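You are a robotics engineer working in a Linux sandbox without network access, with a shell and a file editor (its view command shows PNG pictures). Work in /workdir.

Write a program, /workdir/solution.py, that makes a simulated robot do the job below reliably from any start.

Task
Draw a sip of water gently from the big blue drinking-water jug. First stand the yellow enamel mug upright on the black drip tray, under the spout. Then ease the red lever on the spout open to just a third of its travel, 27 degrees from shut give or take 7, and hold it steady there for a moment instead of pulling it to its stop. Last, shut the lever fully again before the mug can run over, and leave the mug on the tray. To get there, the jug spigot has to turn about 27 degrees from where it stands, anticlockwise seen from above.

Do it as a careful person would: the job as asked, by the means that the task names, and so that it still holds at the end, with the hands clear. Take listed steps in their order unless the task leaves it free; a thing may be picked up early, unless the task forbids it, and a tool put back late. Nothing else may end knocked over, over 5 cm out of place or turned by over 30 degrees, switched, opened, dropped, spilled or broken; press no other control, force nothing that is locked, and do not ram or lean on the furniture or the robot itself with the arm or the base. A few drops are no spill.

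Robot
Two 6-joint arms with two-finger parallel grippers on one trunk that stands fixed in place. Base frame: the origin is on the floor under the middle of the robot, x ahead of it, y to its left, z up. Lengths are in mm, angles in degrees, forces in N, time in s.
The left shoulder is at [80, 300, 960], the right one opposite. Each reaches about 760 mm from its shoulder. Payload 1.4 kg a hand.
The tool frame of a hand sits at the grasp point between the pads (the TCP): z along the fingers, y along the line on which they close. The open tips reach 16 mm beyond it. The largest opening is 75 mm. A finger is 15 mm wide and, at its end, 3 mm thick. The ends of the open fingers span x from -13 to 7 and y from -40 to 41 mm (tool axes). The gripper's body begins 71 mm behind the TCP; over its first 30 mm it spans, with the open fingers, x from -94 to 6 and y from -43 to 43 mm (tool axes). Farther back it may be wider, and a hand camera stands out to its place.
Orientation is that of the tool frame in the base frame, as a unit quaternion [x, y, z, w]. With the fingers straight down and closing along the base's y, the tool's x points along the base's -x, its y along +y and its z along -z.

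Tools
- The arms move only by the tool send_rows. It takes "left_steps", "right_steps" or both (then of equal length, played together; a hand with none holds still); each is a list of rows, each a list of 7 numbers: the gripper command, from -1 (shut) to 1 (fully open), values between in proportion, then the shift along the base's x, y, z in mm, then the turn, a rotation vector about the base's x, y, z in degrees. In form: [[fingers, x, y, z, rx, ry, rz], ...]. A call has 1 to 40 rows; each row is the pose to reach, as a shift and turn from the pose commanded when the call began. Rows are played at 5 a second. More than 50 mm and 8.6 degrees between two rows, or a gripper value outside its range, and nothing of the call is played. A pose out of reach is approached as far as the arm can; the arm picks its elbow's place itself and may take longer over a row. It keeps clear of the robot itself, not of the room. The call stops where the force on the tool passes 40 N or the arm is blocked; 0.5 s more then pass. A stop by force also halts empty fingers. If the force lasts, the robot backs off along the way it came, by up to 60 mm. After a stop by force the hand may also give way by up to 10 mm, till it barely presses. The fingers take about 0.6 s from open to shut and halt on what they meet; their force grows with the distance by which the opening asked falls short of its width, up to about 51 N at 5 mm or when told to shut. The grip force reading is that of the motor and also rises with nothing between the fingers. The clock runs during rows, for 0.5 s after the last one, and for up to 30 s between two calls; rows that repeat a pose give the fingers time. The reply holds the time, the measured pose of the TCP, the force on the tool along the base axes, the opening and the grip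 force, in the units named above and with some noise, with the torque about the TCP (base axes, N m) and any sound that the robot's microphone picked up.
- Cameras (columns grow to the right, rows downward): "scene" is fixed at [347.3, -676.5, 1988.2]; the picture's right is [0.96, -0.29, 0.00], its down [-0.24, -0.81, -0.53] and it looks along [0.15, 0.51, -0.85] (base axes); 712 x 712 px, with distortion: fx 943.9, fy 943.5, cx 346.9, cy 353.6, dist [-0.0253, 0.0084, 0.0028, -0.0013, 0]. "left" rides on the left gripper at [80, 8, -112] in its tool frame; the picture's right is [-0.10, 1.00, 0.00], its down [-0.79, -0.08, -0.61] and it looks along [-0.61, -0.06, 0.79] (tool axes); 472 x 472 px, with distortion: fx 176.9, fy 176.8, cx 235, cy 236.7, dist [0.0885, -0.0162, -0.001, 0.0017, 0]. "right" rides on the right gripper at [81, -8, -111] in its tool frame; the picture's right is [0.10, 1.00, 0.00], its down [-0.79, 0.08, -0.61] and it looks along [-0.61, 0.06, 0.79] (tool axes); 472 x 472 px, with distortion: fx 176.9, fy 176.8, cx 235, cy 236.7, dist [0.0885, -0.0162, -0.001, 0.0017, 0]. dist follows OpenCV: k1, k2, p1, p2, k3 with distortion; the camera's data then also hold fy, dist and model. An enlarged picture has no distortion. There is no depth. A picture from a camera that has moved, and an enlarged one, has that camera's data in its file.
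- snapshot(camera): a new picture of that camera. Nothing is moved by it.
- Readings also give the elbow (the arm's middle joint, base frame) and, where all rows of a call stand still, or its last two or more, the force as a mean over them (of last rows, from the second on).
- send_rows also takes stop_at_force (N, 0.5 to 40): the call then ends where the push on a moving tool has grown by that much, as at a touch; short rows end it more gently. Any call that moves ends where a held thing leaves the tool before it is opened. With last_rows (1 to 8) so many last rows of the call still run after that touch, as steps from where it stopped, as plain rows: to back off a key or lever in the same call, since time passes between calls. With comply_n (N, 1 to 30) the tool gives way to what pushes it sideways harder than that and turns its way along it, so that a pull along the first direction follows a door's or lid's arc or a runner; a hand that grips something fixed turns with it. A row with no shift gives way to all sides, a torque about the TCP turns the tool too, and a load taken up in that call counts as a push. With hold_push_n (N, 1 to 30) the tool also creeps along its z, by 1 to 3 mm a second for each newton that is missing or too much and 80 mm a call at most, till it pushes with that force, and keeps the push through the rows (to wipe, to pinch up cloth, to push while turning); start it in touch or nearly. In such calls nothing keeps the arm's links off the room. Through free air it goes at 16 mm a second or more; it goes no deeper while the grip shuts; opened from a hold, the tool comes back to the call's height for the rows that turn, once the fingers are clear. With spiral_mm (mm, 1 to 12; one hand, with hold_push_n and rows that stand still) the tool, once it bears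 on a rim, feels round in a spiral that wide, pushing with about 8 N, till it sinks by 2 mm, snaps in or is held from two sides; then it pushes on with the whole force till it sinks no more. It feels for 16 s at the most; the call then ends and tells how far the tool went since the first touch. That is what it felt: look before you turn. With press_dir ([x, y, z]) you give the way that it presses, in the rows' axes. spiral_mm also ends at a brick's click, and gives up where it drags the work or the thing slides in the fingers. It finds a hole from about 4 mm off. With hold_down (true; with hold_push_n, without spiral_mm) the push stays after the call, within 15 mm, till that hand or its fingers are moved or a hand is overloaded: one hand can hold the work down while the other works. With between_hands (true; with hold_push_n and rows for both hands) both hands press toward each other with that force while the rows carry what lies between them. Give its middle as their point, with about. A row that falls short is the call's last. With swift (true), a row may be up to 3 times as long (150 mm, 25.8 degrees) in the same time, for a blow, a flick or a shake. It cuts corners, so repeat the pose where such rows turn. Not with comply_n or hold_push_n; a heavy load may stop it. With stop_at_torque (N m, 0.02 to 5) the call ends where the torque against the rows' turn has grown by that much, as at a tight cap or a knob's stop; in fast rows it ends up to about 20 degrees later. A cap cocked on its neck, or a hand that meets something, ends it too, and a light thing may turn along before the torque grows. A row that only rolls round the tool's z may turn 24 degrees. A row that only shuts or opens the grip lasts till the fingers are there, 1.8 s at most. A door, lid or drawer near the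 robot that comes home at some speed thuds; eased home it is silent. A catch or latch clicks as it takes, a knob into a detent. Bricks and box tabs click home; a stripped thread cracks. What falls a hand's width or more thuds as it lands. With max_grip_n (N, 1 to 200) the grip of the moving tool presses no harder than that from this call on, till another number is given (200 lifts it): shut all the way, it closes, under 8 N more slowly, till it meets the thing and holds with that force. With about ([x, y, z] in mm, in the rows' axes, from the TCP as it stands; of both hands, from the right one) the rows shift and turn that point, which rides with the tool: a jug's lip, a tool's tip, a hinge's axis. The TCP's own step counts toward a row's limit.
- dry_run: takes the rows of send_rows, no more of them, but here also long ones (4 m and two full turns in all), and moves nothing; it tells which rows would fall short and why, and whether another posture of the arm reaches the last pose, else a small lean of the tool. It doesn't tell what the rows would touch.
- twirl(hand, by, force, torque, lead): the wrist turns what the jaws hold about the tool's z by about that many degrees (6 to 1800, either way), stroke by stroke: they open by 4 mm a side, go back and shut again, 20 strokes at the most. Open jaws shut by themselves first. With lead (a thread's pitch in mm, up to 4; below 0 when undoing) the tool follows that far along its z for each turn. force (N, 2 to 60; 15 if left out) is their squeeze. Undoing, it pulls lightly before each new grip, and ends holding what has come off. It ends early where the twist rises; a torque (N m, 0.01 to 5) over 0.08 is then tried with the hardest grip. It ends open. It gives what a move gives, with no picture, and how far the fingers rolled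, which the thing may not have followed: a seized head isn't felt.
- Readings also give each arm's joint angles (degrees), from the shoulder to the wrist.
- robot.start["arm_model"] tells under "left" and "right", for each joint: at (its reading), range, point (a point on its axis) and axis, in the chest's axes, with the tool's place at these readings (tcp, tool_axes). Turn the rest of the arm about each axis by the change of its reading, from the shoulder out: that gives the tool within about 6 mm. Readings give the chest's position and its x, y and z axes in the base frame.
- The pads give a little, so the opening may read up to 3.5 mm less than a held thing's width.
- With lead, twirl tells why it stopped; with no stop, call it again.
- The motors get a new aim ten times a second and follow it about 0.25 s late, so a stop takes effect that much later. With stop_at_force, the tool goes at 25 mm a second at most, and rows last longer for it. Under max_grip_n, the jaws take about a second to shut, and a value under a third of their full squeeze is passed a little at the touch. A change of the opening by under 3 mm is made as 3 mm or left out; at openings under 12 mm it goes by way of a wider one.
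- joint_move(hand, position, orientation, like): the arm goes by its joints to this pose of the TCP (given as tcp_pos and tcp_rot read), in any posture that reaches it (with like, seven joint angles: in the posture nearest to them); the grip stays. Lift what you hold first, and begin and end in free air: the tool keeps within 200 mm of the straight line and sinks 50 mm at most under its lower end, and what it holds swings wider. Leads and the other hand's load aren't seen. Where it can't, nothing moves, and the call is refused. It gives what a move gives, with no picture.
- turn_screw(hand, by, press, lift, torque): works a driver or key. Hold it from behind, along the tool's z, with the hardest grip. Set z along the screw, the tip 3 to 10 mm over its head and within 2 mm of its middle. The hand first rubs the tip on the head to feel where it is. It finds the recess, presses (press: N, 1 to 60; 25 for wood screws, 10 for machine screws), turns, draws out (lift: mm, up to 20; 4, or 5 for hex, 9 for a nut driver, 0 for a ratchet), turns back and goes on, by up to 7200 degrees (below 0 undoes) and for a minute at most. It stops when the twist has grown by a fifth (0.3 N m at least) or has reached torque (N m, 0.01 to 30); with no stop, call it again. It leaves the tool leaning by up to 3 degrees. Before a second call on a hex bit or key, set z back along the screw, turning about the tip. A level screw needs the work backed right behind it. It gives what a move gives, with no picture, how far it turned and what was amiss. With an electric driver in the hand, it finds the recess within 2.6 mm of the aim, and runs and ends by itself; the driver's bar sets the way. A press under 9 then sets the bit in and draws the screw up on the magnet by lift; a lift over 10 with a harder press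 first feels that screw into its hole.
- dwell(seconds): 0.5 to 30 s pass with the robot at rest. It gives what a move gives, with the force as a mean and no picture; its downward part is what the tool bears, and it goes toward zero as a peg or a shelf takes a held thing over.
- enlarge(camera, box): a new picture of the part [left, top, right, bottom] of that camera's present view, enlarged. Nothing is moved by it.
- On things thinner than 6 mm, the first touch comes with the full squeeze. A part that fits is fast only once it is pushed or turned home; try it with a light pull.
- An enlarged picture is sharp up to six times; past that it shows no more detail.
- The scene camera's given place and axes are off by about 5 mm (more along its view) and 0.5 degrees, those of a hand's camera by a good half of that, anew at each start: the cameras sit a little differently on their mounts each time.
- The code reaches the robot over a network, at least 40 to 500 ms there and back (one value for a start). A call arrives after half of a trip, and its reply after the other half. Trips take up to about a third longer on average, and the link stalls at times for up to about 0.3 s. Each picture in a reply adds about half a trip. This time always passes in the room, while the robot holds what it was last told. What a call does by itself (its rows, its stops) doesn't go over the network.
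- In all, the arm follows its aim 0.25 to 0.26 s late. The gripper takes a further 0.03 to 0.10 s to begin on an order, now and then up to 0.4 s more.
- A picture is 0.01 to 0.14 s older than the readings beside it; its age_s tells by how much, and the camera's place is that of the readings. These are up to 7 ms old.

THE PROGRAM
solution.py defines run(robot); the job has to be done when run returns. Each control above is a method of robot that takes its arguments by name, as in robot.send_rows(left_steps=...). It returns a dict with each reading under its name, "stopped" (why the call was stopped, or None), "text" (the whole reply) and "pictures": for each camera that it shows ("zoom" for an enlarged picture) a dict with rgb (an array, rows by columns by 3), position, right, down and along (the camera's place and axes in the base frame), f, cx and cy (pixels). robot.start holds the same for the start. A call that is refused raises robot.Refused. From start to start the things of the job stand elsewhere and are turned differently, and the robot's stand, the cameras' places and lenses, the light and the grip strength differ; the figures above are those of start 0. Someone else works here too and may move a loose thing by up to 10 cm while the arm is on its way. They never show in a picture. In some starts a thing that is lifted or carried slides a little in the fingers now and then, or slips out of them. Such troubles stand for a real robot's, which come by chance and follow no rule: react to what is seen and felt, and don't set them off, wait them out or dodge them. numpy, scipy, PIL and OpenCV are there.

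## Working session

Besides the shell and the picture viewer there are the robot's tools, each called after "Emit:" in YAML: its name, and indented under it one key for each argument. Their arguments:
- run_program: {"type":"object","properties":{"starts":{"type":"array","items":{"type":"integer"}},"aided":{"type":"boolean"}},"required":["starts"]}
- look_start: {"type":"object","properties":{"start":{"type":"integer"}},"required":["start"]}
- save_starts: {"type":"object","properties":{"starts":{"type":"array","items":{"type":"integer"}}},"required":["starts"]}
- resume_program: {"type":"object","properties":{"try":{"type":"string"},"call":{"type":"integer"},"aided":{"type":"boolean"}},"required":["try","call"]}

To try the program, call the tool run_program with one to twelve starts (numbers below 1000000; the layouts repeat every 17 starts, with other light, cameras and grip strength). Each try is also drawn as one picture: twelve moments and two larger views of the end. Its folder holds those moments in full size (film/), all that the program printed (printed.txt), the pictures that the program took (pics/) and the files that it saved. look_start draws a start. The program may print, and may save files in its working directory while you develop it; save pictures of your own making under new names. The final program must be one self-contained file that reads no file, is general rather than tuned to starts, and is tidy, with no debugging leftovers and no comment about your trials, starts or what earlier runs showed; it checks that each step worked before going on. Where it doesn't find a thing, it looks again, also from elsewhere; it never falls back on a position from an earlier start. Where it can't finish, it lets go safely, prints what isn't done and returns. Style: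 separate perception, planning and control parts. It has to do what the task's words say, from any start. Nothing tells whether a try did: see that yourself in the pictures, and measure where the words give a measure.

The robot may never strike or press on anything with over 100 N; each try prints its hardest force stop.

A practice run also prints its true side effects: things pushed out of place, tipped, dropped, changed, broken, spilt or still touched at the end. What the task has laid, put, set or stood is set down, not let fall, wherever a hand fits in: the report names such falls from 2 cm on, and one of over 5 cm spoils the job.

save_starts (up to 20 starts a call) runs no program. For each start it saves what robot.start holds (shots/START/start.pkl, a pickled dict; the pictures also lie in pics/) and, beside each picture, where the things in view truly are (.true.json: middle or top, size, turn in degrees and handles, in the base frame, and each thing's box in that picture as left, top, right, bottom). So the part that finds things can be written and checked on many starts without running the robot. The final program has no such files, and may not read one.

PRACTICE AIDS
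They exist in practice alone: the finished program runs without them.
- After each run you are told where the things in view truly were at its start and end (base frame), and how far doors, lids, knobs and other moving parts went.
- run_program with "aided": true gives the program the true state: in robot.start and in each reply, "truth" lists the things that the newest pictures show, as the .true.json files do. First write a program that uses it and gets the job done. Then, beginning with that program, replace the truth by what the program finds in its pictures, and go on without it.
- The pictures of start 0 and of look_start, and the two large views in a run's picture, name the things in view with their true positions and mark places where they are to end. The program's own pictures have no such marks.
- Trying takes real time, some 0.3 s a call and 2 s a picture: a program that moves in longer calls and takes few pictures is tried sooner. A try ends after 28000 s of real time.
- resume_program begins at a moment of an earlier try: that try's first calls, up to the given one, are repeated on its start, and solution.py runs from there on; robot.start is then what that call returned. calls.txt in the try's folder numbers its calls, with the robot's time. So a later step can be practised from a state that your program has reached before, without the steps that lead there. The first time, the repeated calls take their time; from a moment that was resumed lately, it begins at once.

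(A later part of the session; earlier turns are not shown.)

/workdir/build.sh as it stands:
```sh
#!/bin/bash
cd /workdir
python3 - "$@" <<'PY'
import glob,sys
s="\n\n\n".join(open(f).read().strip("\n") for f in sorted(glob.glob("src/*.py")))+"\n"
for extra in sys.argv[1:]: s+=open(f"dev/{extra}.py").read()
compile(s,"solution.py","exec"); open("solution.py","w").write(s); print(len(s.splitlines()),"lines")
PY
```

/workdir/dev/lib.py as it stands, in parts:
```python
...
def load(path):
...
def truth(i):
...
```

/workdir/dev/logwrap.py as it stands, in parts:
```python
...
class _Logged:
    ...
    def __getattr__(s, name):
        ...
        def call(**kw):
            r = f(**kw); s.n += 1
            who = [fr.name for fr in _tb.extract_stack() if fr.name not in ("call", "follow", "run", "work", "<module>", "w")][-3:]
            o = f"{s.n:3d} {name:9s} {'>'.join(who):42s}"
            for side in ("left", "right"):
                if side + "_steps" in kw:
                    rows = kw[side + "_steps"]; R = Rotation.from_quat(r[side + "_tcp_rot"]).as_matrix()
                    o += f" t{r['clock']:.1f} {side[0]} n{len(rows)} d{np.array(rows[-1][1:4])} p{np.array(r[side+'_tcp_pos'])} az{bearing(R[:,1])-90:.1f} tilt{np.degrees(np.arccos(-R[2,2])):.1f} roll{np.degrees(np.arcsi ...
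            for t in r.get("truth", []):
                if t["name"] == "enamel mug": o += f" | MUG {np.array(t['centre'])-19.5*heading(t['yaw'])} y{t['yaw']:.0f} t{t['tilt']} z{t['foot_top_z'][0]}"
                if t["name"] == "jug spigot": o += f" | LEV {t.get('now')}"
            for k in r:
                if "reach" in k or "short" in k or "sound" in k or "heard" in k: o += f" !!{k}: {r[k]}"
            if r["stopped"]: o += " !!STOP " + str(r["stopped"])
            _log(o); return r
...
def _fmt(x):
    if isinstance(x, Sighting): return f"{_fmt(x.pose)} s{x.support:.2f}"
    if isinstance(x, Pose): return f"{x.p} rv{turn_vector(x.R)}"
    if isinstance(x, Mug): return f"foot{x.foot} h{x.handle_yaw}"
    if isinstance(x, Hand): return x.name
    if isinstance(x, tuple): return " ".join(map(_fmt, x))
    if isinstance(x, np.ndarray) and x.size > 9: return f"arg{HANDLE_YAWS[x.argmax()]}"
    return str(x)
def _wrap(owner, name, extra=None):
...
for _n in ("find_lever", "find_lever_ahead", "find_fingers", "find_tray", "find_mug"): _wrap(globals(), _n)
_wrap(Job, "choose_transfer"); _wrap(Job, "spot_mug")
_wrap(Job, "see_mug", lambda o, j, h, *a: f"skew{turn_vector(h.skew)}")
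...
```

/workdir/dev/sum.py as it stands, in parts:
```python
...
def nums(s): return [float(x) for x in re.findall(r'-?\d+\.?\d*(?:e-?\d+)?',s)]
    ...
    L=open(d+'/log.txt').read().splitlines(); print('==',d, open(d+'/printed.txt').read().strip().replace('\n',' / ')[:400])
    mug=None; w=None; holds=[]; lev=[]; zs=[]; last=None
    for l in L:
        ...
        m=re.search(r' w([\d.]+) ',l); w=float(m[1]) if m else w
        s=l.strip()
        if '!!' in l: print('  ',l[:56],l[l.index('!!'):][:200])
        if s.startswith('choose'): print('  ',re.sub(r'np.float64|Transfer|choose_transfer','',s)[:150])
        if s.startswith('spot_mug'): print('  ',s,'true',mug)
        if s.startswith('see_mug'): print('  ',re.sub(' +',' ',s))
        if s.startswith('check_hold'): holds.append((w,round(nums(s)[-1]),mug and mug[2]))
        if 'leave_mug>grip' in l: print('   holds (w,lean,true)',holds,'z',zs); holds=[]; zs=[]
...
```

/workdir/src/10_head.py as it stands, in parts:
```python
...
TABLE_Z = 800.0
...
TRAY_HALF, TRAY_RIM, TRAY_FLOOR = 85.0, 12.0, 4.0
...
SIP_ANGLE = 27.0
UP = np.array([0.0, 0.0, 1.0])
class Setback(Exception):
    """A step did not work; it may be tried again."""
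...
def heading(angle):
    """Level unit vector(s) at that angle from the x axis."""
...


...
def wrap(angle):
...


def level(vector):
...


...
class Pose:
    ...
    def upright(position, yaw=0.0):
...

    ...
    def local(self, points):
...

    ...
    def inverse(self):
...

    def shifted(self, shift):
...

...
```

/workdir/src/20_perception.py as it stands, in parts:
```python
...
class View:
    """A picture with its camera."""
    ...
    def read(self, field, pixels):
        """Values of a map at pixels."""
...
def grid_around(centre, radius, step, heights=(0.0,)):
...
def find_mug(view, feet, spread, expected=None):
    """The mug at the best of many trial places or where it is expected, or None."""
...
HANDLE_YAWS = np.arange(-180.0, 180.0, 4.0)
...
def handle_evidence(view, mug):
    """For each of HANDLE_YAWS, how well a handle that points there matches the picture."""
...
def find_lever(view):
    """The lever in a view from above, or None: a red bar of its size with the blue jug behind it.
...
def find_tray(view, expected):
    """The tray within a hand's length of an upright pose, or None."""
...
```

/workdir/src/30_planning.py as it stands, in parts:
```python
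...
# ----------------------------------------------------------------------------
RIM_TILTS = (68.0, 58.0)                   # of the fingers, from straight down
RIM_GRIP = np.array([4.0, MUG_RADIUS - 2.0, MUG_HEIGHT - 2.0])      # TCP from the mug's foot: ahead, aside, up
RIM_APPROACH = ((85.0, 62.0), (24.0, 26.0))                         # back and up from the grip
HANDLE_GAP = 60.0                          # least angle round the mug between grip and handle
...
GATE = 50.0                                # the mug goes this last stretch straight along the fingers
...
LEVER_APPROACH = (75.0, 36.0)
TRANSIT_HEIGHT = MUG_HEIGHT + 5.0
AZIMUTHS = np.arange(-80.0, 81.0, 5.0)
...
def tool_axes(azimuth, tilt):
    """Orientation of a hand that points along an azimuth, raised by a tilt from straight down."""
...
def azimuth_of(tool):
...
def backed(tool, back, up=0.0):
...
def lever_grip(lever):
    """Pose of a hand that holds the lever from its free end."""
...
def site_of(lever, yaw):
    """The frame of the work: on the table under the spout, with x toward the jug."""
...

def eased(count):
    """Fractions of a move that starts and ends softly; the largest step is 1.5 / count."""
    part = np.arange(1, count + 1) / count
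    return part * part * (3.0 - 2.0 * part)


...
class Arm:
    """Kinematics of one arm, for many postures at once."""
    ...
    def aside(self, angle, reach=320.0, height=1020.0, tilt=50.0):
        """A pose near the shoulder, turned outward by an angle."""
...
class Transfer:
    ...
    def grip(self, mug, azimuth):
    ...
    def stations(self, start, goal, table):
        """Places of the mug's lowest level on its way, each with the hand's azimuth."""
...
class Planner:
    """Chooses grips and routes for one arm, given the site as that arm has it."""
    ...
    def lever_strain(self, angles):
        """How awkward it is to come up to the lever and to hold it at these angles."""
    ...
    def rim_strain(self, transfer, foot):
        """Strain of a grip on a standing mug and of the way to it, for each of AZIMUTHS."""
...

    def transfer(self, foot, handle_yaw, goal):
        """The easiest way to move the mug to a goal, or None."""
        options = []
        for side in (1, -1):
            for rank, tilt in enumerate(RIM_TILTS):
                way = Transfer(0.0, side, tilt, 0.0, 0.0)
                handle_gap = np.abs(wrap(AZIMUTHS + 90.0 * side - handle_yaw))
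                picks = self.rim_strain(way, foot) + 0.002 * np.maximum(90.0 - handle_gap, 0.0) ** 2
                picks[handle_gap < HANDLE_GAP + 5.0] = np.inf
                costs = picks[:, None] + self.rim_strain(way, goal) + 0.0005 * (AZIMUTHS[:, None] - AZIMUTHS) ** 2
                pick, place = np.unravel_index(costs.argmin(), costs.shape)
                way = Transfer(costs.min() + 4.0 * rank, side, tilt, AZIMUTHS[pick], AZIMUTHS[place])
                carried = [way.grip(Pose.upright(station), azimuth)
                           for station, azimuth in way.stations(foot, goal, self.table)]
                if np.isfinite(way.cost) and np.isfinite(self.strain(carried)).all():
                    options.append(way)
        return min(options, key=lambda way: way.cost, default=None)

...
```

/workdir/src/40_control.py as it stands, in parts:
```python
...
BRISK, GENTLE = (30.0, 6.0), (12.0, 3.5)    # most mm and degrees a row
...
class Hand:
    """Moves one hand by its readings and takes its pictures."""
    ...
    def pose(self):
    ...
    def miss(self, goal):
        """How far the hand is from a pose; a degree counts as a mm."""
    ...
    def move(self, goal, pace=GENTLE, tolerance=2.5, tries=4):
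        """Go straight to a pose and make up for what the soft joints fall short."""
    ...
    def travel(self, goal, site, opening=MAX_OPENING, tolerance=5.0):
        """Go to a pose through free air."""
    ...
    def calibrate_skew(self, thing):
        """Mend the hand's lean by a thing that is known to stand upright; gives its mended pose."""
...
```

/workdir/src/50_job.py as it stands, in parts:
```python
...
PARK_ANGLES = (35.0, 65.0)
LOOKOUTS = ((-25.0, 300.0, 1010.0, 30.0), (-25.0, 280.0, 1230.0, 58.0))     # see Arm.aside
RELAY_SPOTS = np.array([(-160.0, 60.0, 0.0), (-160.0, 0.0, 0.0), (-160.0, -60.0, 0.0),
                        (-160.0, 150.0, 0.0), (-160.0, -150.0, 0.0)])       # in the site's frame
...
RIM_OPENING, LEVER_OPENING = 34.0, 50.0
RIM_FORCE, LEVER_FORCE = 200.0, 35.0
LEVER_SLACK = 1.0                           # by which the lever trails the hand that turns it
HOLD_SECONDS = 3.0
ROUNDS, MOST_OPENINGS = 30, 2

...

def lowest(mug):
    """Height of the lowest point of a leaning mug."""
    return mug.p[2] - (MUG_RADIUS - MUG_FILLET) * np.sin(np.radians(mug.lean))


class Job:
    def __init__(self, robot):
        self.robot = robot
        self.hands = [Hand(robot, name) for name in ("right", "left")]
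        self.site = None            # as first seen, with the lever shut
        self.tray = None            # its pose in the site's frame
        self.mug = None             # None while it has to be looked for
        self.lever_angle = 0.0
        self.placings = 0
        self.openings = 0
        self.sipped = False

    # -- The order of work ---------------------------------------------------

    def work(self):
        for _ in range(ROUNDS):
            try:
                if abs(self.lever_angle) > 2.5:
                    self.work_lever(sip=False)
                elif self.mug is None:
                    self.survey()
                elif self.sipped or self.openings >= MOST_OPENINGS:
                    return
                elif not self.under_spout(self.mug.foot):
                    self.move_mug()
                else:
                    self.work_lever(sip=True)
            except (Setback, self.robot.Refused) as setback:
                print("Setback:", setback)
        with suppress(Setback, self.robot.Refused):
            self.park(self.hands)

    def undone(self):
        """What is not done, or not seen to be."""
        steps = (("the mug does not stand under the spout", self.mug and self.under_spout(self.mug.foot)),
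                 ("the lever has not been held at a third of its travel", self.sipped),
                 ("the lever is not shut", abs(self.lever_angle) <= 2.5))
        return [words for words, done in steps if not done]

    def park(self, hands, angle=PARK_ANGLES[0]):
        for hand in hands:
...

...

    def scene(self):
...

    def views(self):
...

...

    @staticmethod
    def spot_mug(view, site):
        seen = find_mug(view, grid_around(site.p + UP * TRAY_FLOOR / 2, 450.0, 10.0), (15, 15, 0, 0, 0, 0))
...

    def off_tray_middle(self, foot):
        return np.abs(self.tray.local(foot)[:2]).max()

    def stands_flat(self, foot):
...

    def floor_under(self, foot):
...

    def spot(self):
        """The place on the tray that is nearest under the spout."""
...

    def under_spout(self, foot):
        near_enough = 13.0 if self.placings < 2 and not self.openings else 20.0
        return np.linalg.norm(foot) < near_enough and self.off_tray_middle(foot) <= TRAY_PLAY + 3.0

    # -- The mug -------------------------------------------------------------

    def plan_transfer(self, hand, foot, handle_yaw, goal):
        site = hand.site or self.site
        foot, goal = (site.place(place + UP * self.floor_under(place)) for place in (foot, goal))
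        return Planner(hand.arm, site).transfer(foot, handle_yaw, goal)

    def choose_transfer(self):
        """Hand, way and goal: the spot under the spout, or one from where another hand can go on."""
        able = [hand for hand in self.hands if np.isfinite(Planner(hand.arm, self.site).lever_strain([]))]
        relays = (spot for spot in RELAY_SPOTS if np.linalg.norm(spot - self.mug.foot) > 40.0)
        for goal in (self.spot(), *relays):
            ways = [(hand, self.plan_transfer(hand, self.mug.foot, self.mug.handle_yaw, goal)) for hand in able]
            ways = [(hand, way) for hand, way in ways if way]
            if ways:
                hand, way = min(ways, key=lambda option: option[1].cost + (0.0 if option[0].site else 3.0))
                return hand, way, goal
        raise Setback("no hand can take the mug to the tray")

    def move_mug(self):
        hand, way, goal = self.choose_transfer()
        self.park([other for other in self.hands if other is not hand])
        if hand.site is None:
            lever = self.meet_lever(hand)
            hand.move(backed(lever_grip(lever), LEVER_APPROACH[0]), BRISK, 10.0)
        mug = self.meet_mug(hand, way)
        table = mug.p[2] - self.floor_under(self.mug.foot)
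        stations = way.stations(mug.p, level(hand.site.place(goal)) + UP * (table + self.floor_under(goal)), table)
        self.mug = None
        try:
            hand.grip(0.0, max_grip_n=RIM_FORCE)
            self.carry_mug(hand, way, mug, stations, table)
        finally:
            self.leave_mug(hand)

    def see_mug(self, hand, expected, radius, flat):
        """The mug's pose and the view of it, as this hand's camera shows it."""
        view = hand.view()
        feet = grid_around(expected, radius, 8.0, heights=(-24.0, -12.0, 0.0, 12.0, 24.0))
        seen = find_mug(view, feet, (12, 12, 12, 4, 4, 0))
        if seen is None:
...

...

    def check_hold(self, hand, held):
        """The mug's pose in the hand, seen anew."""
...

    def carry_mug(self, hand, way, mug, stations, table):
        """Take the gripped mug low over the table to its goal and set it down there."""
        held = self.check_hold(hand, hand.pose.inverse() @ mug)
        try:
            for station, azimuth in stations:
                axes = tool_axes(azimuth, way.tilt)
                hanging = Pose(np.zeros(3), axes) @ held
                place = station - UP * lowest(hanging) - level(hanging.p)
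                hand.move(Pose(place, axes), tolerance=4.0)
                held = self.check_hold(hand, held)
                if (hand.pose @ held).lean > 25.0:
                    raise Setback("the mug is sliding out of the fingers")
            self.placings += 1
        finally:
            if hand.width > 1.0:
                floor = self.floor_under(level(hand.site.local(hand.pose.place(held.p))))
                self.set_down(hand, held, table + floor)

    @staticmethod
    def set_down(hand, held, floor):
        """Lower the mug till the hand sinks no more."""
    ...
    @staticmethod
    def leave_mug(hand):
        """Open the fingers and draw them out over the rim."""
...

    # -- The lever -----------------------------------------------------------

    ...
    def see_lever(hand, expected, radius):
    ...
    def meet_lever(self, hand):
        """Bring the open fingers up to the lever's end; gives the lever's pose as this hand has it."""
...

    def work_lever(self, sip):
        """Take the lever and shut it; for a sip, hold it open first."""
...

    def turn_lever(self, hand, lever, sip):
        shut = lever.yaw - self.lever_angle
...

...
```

```bash
cd /workdir; python3 - <<'E'
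s=open('src/30_planning.py').read()
s=s.replace('''def eased(count):''','''def handle_nearness(evidence, directions, gap):
    """The chance that the mug's handle points within a gap of each direction."""
    chance = np.exp(3.0 * (evidence - evidence.max()))
    return (np.abs(wrap(np.asarray(directions)[..., None] - HANDLE_YAWS)) < gap) @ chance / chance.sum()


def eased(count):''')
s=s.replace("def transfer(self, foot, handle_yaw, goal):","def transfer(self, foot, handle, goal):")
s=s.replace('''                handle_gap = np.abs(wrap(AZIMUTHS + 90.0 * side - handle_yaw))
                picks = self.rim_strain(way, foot) + 0.002 * np.maximum(90.0 - handle_gap, 0.0) ** 2
                picks[handle_gap < HANDLE_GAP + 5.0] = np.inf
''','''                in_way, near = (handle_nearness(handle, AZIMUTHS + 90.0 * side, HANDLE_GAP + gap) for gap in (4.0, 18.0))
                picks = np.where(in_way < 0.5, self.rim_strain(way, foot) + 20.0 * in_way + near, np.inf)
''')
open('src/30_planning.py','w').write(s)

s=open('src/50_job.py').read()
a=s.index('ROUNDS, MOST'); b=s.index('def lowest')
s=s[:a]+'''MOST_SETBACKS, MOST_PLACINGS, MOST_OPENINGS = 12, 8, 2


@dataclass
class Mug:
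    foot: np.ndarray        # in the site's frame, on the table's level
    handle: np.ndarray      # evidence for each of HANDLE_YAWS
    sure: bool              # seen by the scene camera, or by a hand from close by


'''+s[b:]
a=s.index('class Job:'); b=s.index('    def off_tray_middle')
s=s[:a]+'''class Job:
    def __init__(self, robot):
        self.robot = robot
        self.hands = [Hand(robot, name) for name in ("right", "left")]
        self.site = None            # as first seen, with the lever shut
        self.tray = None            # its pose in the site's frame
        self.mug = None             # as last known
        self.lever_angle = 0.0
        self.survey_due = True
        self.sipped = False
        self.setbacks = self.placings = self.openings = 0

    # -- The order of work ---------------------------------------------------

    def next_step(self):
        if abs(self.lever_angle) > SHUT_PLAY:
            return self.shut_lever
        if self.survey_due:
            return self.survey
        if not self.mug.sure:
            return self.inspect_mug
        if not self.under_spout(self.mug.foot):
            return self.move_mug if self.placings < MOST_PLACINGS else None
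        return self.draw_sip if not self.sipped and self.openings < MOST_OPENINGS else None

    def work(self):
        while self.setbacks < MOST_SETBACKS and (step := self.next_step()):
            try:
                step()
            except (Setback, self.robot.Refused) as setback:
                print("Setback:", setback)
                self.setbacks += 1
                self.survey_due = True
        with suppress(Setback, self.robot.Refused):
            self.park(self.hands)

    def undone(self):
        """What is not done, or not seen to be."""
        placed = self.mug and self.mug.sure and self.under_spout(self.mug.foot)
        steps = (("the mug does not stand under the spout", placed),
                 ("the lever has not been held at a third of its travel", self.sipped),
                 ("the lever is not shut", abs(self.lever_angle) <= SHUT_PLAY))
        return [words for words, done in steps if not done]

    def park(self, hands, angle=PARK_ANGLES[0]):
        for hand in hands:
            if hand.pose.p[2] < TABLE_Z + TRANSIT_HEIGHT + 20.0:
                hand.move(hand.pose.shifted(UP * 60.0), BRISK, 15.0)
            hand.travel(hand.arm.aside(angle), self.site, tolerance=25.0)

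    # -- Looking round -------------------------------------------------------

    def scene(self):
        return View(self.robot.snapshot(camera="scene")["pictures"]["scene"])

    def survey(self):
        """Find the lever, the tray and the mug, from one place after another."""
        self.survey_due = False
        for angle in PARK_ANGLES:
            self.park(self.hands, angle)
            if self.study(self.scene(), sure=True):
                return
        if self.mug:
            self.mug.sure = False
            return
        for hand in self.hands:
            for lookout in LOOKOUTS:
                hand.travel(hand.arm.aside(*lookout), self.site)
                if self.study(hand.view(), sure=False):
                    return
            self.park([hand])
        raise Setback("the lever, the tray or the mug is not to be seen")

    def study(self, view, sure):
        """Take in what a view of the table shows; tells whether that includes the mug."""
        lever = find_lever(view)
        if lever and self.site is None:
            self.site = site_of(lever.pose, lever.pose.yaw)
        if lever and sure and self.openings:
            self.lever_angle = wrap(lever.pose.yaw - self.site.yaw)
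        if self.site is None:
            return False
        site = site_of(lever.pose, self.site.yaw) if lever else self.site
        tray = find_tray(view, site) if sure or self.tray is None else None
        if tray:
            self.tray = site.inverse() @ tray.pose
        mug = self.spot_mug(view, site) if self.tray else None
        if mug:
            self.note_mug(level(site.local(mug.p)), handle_evidence(view, mug), sure)
        return bool(mug)

    @staticmethod
    def spot_mug(view, site):
        seen = find_mug(view, grid_around(site.p + UP * TRAY_FLOOR / 2, 450.0, 10.0), (15, 15, 0, 0, 0, 0))
        return seen and seen.pose

    def note_mug(self, foot, handle, sure):
        """What was known of the handle counts as long as the mug has stayed."""
        if self.mug and np.linalg.norm(foot - self.mug.foot) < SURPRISE:
            handle = handle + 0.7 * self.mug.handle
        self.mug = Mug(foot, handle, sure)

'''+s[b:]
a=s.index('    # -- The mug ---'); b=s.index('    def check_hold')
s=s[:a]+'''    # -- The mug -------------------------------------------------------------

    def standing(self, site, foot):
        return site.place(foot + UP * self.floor_under(foot))

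    def choose_transfer(self):
        """Hand, way and goal: the spot under the spout, or one from where another hand can go on."""
        able = [hand for hand in self.hands if np.isfinite(Planner(hand.arm, self.site).lever_strain([]))]
        relays = (spot for spot in RELAY_SPOTS if np.linalg.norm(spot - self.mug.foot) > 40.0)
        for goal in (self.spot(), *relays):
            options = []
            for hand in able:
                site = hand.site or self.site
                way = Planner(hand.arm, site).transfer(
                    self.standing(site, self.mug.foot), self.mug.handle, self.standing(site, goal))
                if way:
                    options.append((way.cost + (0.0 if hand.site else 3.0), hand, way))
            if options:
                return (*min(options, key=lambda option: option[0])[1:], goal)
        raise Setback("no hand can take the mug to the tray")

    def see_mug(self, hand, expected, radius):
        """The mug's pose as this hand's camera shows it, and what that tells of its handle."""
        view = hand.view()
        feet = grid_around(expected.p, radius, 8.0, heights=(-24.0, -12.0, 0.0, 12.0, 24.0))
        seen = find_mug(view, feet, (12, 12, 12, 4, 4, 0), expected)
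        if seen is None:
            raise Setback("the hand's camera does not show the mug")
        handle = handle_evidence(view, seen.pose)
        flat = self.stands_flat(level(hand.site.local(seen.pose.p)))
        return (hand.calibrate_skew(seen.pose) if flat else seen.pose), handle

    def face_mug(self, hand, way):
        """Bring a hand to where the way to its grip begins and look at the mug from there."""
        self.park([other for other in self.hands if other is not hand])
        if hand.site is None:
            lever = self.meet_lever(hand)
            hand.move(backed(lever_grip(lever), LEVER_APPROACH[0]), BRISK, 10.0)
        expected = Pose.upright(self.standing(hand.site, self.mug.foot))
        hand.travel(backed(way.grip(expected, way.pick_azimuth), *RIM_APPROACH[0]), self.site, RIM_OPENING)
        known, self.mug = self.mug, None
        mug, handle = self.see_mug(hand, expected, 120.0)
        self.mug = known
        self.note_mug(level(hand.site.local(mug.p)), handle, sure=True)
        return mug

    def inspect_mug(self):
        self.face_mug(*self.choose_transfer()[:2])

    def move_mug(self):
        hand, way, goal = self.choose_transfer()
        foot = self.mug.foot
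        mug = self.face_mug(hand, way)
        if np.linalg.norm(self.mug.foot - foot) > SURPRISE + 4.0 * self.setbacks:
            raise Setback("the mug is not where it was expected")
        if handle_nearness(self.mug.handle, way.pick_azimuth + 90.0 * way.side, HANDLE_GAP - 8.0) > 0.5:
            raise Setback("the handle is in the fingers' way")
        try:
            mug = self.meet_mug(hand, way, mug)
            if np.linalg.norm(foot) < GATE:
                hand.site = hand.site.shifted(level(mug.p - hand.site.place(foot)))
            table = mug.p[2] - self.floor_under(foot)
            end = level(hand.site.place(goal)) + UP * (table + self.floor_under(goal))
            hand.grip(0.0, max_grip_n=RIM_FORCE)
            self.carry_mug(hand, way, mug, way.stations(mug.p, end, table), table)
        finally:
            self.survey_due = True
            self.leave_mug(hand)

    def meet_mug(self, hand, way, mug):
        """Bring the open fingers astride the mug's rim, looking at each step; gives the mug's pose."""
        for back, up in (*RIM_APPROACH[1:], (0.0, 0.0), (0.0, 0.0)):
            goal = backed(way.grip(mug, way.pick_azimuth), back, up)
            if hand.miss(goal) < 2.5:
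                break
            hand.move(goal, tolerance=4.0 if up else 2.5)
            expected, (mug, _) = mug, self.see_mug(hand, mug, 48.0)
            if np.linalg.norm(level(mug.p - expected.p)) > 15.0:
                raise Setback("the mug has moved")
        return mug

'''+s[b:]
a=s.index('    def carry_mug'); b=s.index('    @staticmethod\n    def set_down')
s=s[:a]+'''    def carry_mug(self, hand, way, mug, stations, table):
        """Take the gripped mug low over the table to its goal and set it down there."""
        held = self.check_hold(hand, hand.pose.inverse() @ mug)
        self.placings += 1
        try:
            for station, azimuth in stations:
                axes = tool_axes(azimuth, way.tilt)
                hanging = Pose(np.zeros(3), axes) @ held
                place = station - UP * lowest(hanging) - level(hanging.p)
                hand.move(Pose(place, axes), tolerance=4.0)
                held = self.check_hold(hand, held)
                if (hand.pose @ held).lean > 25.0:
                    raise Setback("the mug is sliding out of the fingers")
        finally:
            foot, swing = level(hand.site.local(hand.pose.place(held.p))), azimuth_of(hand.pose) - way.pick_azimuth
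            self.mug = Mug(foot, np.interp(HANDLE_YAWS - swing, HANDLE_YAWS, self.mug.handle, period=360.0), False)
            if hand.width > 1.0:
                self.set_down(hand, held, table + self.floor_under(foot))

'''+s[b:]
a=s.index('    def work_lever'); b=s.index('    def turn_lever')
s=s[:a]+'''    def draw_sip(self):
        self.work_lever(sip=True)

    def shut_lever(self):
        self.setbacks += 1
        self.work_lever(sip=False)

    def work_lever(self, sip):
        """Take the lever and shut it; for a sip, hold it open first."""
        angles = (-5.0, 0.0, self.lever_angle, SIP_ANGLE + 5.0)
        hand = min(self.hands, key=lambda hand: Planner(hand.arm, self.site).lever_strain(angles))
        self.park([other for other in self.hands if other is not hand])
        self.survey_due = True
        lever = self.meet_lever(hand)
        try:
            for _ in range(3):
                hand.move(lever_grip(lever), tolerance=2.5, tries=3)
                lever = self.see_lever(hand, lever, 6.0)
                if hand.miss(lever_grip(lever)) < 3.5:
                    break
            mug = self.spot_mug(self.scene(), self.site) if sip else None
            if mug and np.linalg.norm(level(mug.p - self.site.p)) > 25.0:
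                raise Setback("the mug is no longer under the spout")
            self.turn_lever(hand, lever, sip)
        finally:
            hand.grip(LEVER_OPENING)
            hand.move(backed(hand.pose, LEVER_APPROACH[0]), tolerance=8.0)

'''+s[b:]
s=s.replace("HOLD_SECONDS = 3.0\n","SHUT_PLAY = 2.5                             # within which the lever counts as shut\nSURPRISE = 25.0                             # a mug that is seen this far from its place has been moved\nHOLD_SECONDS = 3.0\n")
open('src/50_job.py','w').write(s)

s=open('dev/logwrap.py').read()
s=s.replace('''f"foot{x.foot} h{x.handle_yaw}"''','''f"foot{x.foot} h{HANDLE_YAWS[x.handle.argmax()]}({x.handle.max():.1f}) sure{x.sure}"''')
s=s.replace('_wrap(Job, "spot_mug")','_wrap(Job, "note_mug", lambda o, j, *a: _fmt(j.mug))')
s=s.replace('''                if t["name"] == "jug spigot"''','''                if t["name"] == "drip tray": s.tray = (getattr(s.__dict__.get("tray"), "real", None), t["top"]); o += f" | T{np.round(t['top'][:2])}"
                if t["name"] == "jug spigot"''').replace('''s.tray = (getattr(s.__dict__.get("tray"), "real", None), t["top"]); ''','')
open('dev/logwrap.py','w').write(s)
s=open('dev/sum.py').read()
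s=s.replace("if s.startswith('spot_mug'): print('  ',s,'true',mug)","if s.startswith('note_mug'): print('  ',re.sub(' +',' ',s[14:]),'true',mug and tray and (np.round(np.subtract(mug[0][:2],tray)).tolist(),mug[1],mug[2]))")
s=s.replace("        if s.startswith('see_mug'): print('  ',re.sub(' +',' ',s))\n","")
s=s.replace("        s=l.strip()\n","        s=l.strip(); m=re.search(r'\\| T(\\[.*?\\])',l)\n        if m:\n            if tray and np.linalg.norm(np.subtract(nums(m[1]),tray))>2.5: print('  TRAY moved',l[:56],tray,m[1])\n            tray=nums(m[1])\n").replace("mug=None; w=None;","mug=None; tray=None; w=None;")
open('dev/sum.py','w').write(s)
E
./build.sh logwrap; sed -n 1,40p dev/plantest.py
```

```text
1212 lines
import sys,time; sys.path.insert(0,'dev')
from lib import truth
import pickle
exec(''.join(open(f'src/{n}.py').read()+'\n\n' for n in ('10_head','20_perception','30_planning')))
np.set_printoptions(precision=1,suppress=True,linewidth=160)
if __name__=='__main__':
  for i in range(17):
    s=pickle.load(open(f'shots/{i}/start.pkl','rb')); m,y,t=truth(i); site=Pose.upright([*t,800.]); t0=time.time()
    print(i,m,round(y),t)
    for n in ('left','right'):
        P=Planner(Arm(s,n),site); tr=P.transfer(np.array([*m,800.]),y,site.p+4*UP)
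        print('    ',n,'look %.0f swing %.0f'%(P.lever_strain([]),P.lever_strain([-5,0,34])),tr and (round(tr.cost,1),tr.side,tr.tilt,int(tr.pick_azimuth),int(tr.place_azimuth)),'%.1fs'%(time.time()-t0))
  for n in ('left','right'):
    A=Arm(s,n); print(A.solve([A.aside(35),A.aside(65),A.aside(-20,330,1250,20),A.aside(-20,330,1150,25)]))
```

```bash
cd /workdir; python3 - <<'E'
s=open('src/50_job.py').read()
a=s.index('        try:\n            mug = self.meet_mug(hand, way, mug)'); b=s.index('    def check_hold')
s=s[:a]+'''        self.survey_due = True
        mug = self.meet_mug(hand, way, mug)
        if np.linalg.norm(foot) < GATE:
            hand.site = hand.site.shifted(level(mug.p - hand.site.place(foot)))
        table = mug.p[2] - self.floor_under(foot)
        end = level(hand.site.place(goal)) + UP * (table + self.floor_under(goal))
        try:
            hand.grip(0.0, max_grip_n=RIM_FORCE)
            self.carry_mug(hand, way, mug, way.stations(mug.p, end, table), table)
        finally:
            self.leave_mug(hand, hand.pose)

    def meet_mug(self, hand, way, mug):
        """Bring the open fingers astride the mug's rim, looking at each step; gives the mug's pose."""
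        try:
            for back, up in (*RIM_APPROACH[1:], (0.0, 0.0), (0.0, 0.0)):
                grip = way.grip(mug, way.pick_azimuth)
                if hand.miss(grip) < 2.5:
                    break
                hand.move(backed(grip, back, up), tolerance=4.0 if up else 2.5)
                expected, (mug, _) = mug, self.see_mug(hand, mug, 48.0)
                if np.linalg.norm(level(mug.p - expected.p)) > 15.0:
                    raise Setback("the mug has moved")
        except Setback:
            self.leave_mug(hand, grip)
            raise
        return mug

'''+s[b:]
a=s.index('    def leave_mug'); b=s.index('    # -- The lever')
s=s[:a]+'''    def leave_mug(hand, grip):
        """Open the fingers and draw them out over the rim."""
        hand.grip(RIM_OPENING - 4.0)
        for back, up in ((0.0, 11.0), *RIM_APPROACH[::-1]):
            if hand.pose.p[2] < grip.p[2] + up:
                hand.move(backed(grip, back, up), tolerance=4.0 + back / 8.0, tries=6)

'''+s[b:]
open('src/50_job.py','w').write(s)
E
./build.sh logwrap
cat > dev/plantest2.py <<'E'
import sys; sys.path.insert(0,'dev')
from plantest import *
from multiprocessing import Pool
RELAY=np.array([(-160.0, 60.0, 0.0), (-160.0, 0.0, 0.0), (-160.0, -60.0, 0.0),(-160.0, 150.0, 0.0), (-160.0, -150.0, 0.0)])
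def job(i):
    rng=np.random.default_rng(i); s=pickle.load(open(f'shots/{i}/start.pkl','rb')); m,y,t=truth(i); site=Pose.upright([*t,800.]); out=[]
    Ps=[P for P in (Planner(Arm(s,n),site) for n in ('left','right')) if np.isfinite(P.lever_strain([]))]
    for k in range(24):
        tray=k>=16
        f=np.r_[m,800.]+heading(rng.uniform(0,360))*rng.uniform(50,100) if not tray else site.p+4*UP+heading(rng.uniform(0,360))*rng.uniform(13,35)
        if not tray and (np.abs(f-site.p)[:2].max()<127 or f[0]-t[0]<-260 or (f[0]-t[0]>25 and abs(f[1]-t[1])<215)): continue
        h=y+rng.uniform(-20,20) if not tray else rng.uniform(-180,180); e=-np.minimum(np.abs(wrap(HANDLE_YAWS-h))/3,5)
        for g,goal in enumerate([site.p+4*UP]+list(site.p+RELAY)):
            if any(P.transfer(f,e,goal) for P in Ps): break
        else: g='X'
        if g!=0: out.append((g,(f-site.p)[:2].round().tolist(),round(h)))
    return i,t.round(),len(Ps),out
if __name__=='__main__':
    for r in Pool(4).imap(job,range(17)): print(*r)
E
nproc; time python3 dev/plantest2.py
```

```text
1216 lines
2
0 [725. -60.] 2 [(1, [-54.0, 212.0], -57), (1, [-102.0, 286.0], -72), (1, [-85.0, 262.0], -68), (1, [-61.0, 193.0], -68), ('X', [27.0, 16.0], 103), ('X', [21.0, 17.0], 154)]
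1 [675. -10.] 2 [('X', [28.0, 16.0], 130), ('X', [17.0, -16.0], -81), ('X', [27.0, 1.0], 79)]
2 [675.  40.] 2 []
3 [675.  40.] 2 []
4 [475. -10.] 2 [('X', [32.0, -9.0], -38)]
5 [625. -60.] 2 []
6 [675. -10.] 2 []
7 [625. -10.] 2 []
8 [675. -10.] 2 []
9 [475. -10.] 2 [('X', [-234.0, 93.0], 4), ('X', [-232.0, 175.0], -22), ('X', [-252.0, 159.0], -17), ('X', [-227.0, 84.0], -22), ('X', [27.0, -12.0], -64)]
10 [725. -10.] 2 [('X', [14.0, 12.0], 96), ('X', [31.0, -2.0], 123)]
11 [725. -10.] 2 [('X', [15.0, -21.0], -69), ('X', [31.0, 5.0], -12), ('X', [20.0, 21.0], -110), ('X', [24.0, 10.0], 142), ('X', [30.0, 5.0], -112)]
12 [625. -10.] 2 []
13 [675. -60.] 2 [('X', [30.0, -11.0], -46), ('X', [22.0, -14.0], -113)]
14 [725. -10.] 2 [('X', [27.0, 14.0], 106)]
15 [575. -10.] 2 []
16 [725. -10.] 2 [('X', [34.0, 1.0], -41), ('X', [31.0, 15.0], 85), ('X', [8.0, 22.0], 41)]
real	1m23.624s
user	2m35.328s
sys	0m0.198s
```

```bash
cd /workdir; python3 - <<'E'
s=open('src/50_job.py').read()
s=s.replace('''        near_enough = 13.0 if self.placings < 2 and not self.openings else 20.0
''','''        """The longer it takes to get the mug there, the more of its mouth is made use of."""
        near_enough = 25.0 if self.openings else min(9.0 + 4.0 * (self.placings + self.setbacks), 25.0)
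''')
open('src/50_job.py','w').write(s)
s=open('src/30_planning.py').read()
s=s.replace("RIM_TILTS = (68.0, 58.0)                   #","RIM_TILTS = (68.0, 58.0, 35.0)             #")
open('src/30_planning.py','w').write(s)
E
./build.sh logwrap; python3 dev/plantest2.py | grep -v '\[\]'
```

```text
1217 lines
0 [725. -60.] 2 [(1, [-54.0, 212.0], -57), (1, [-102.0, 286.0], -72), (1, [-85.0, 262.0], -68), (1, [-61.0, 193.0], -68), ('X', [27.0, 16.0], 103), ('X', [21.0, 17.0], 154)]
1 [675. -10.] 2 [('X', [28.0, 16.0], 130), ('X', [17.0, -16.0], -81), ('X', [27.0, 1.0], 79)]
4 [475. -10.] 2 [('X', [32.0, -9.0], -38)]
9 [475. -10.] 2 [(1, [-234.0, 93.0], 4), (1, [-232.0, 175.0], -22), (1, [-252.0, 159.0], -17), (1, [-227.0, 84.0], -22), ('X', [27.0, -12.0], -64)]
10 [725. -10.] 2 [('X', [14.0, 12.0], 96), ('X', [31.0, -2.0], 123)]
11 [725. -10.] 2 [('X', [15.0, -21.0], -69), ('X', [31.0, 5.0], -12), ('X', [20.0, 21.0], -110), ('X', [24.0, 10.0], 142), ('X', [30.0, 5.0], -112)]
13 [675. -60.] 2 [('X', [30.0, -11.0], -46), ('X', [22.0, -14.0], -113)]
14 [725. -10.] 2 [('X', [27.0, 14.0], 106)]
16 [725. -10.] 2 [('X', [34.0, 1.0], -41), ('X', [31.0, 15.0], 85), ('X', [8.0, 22.0], 41)]
```

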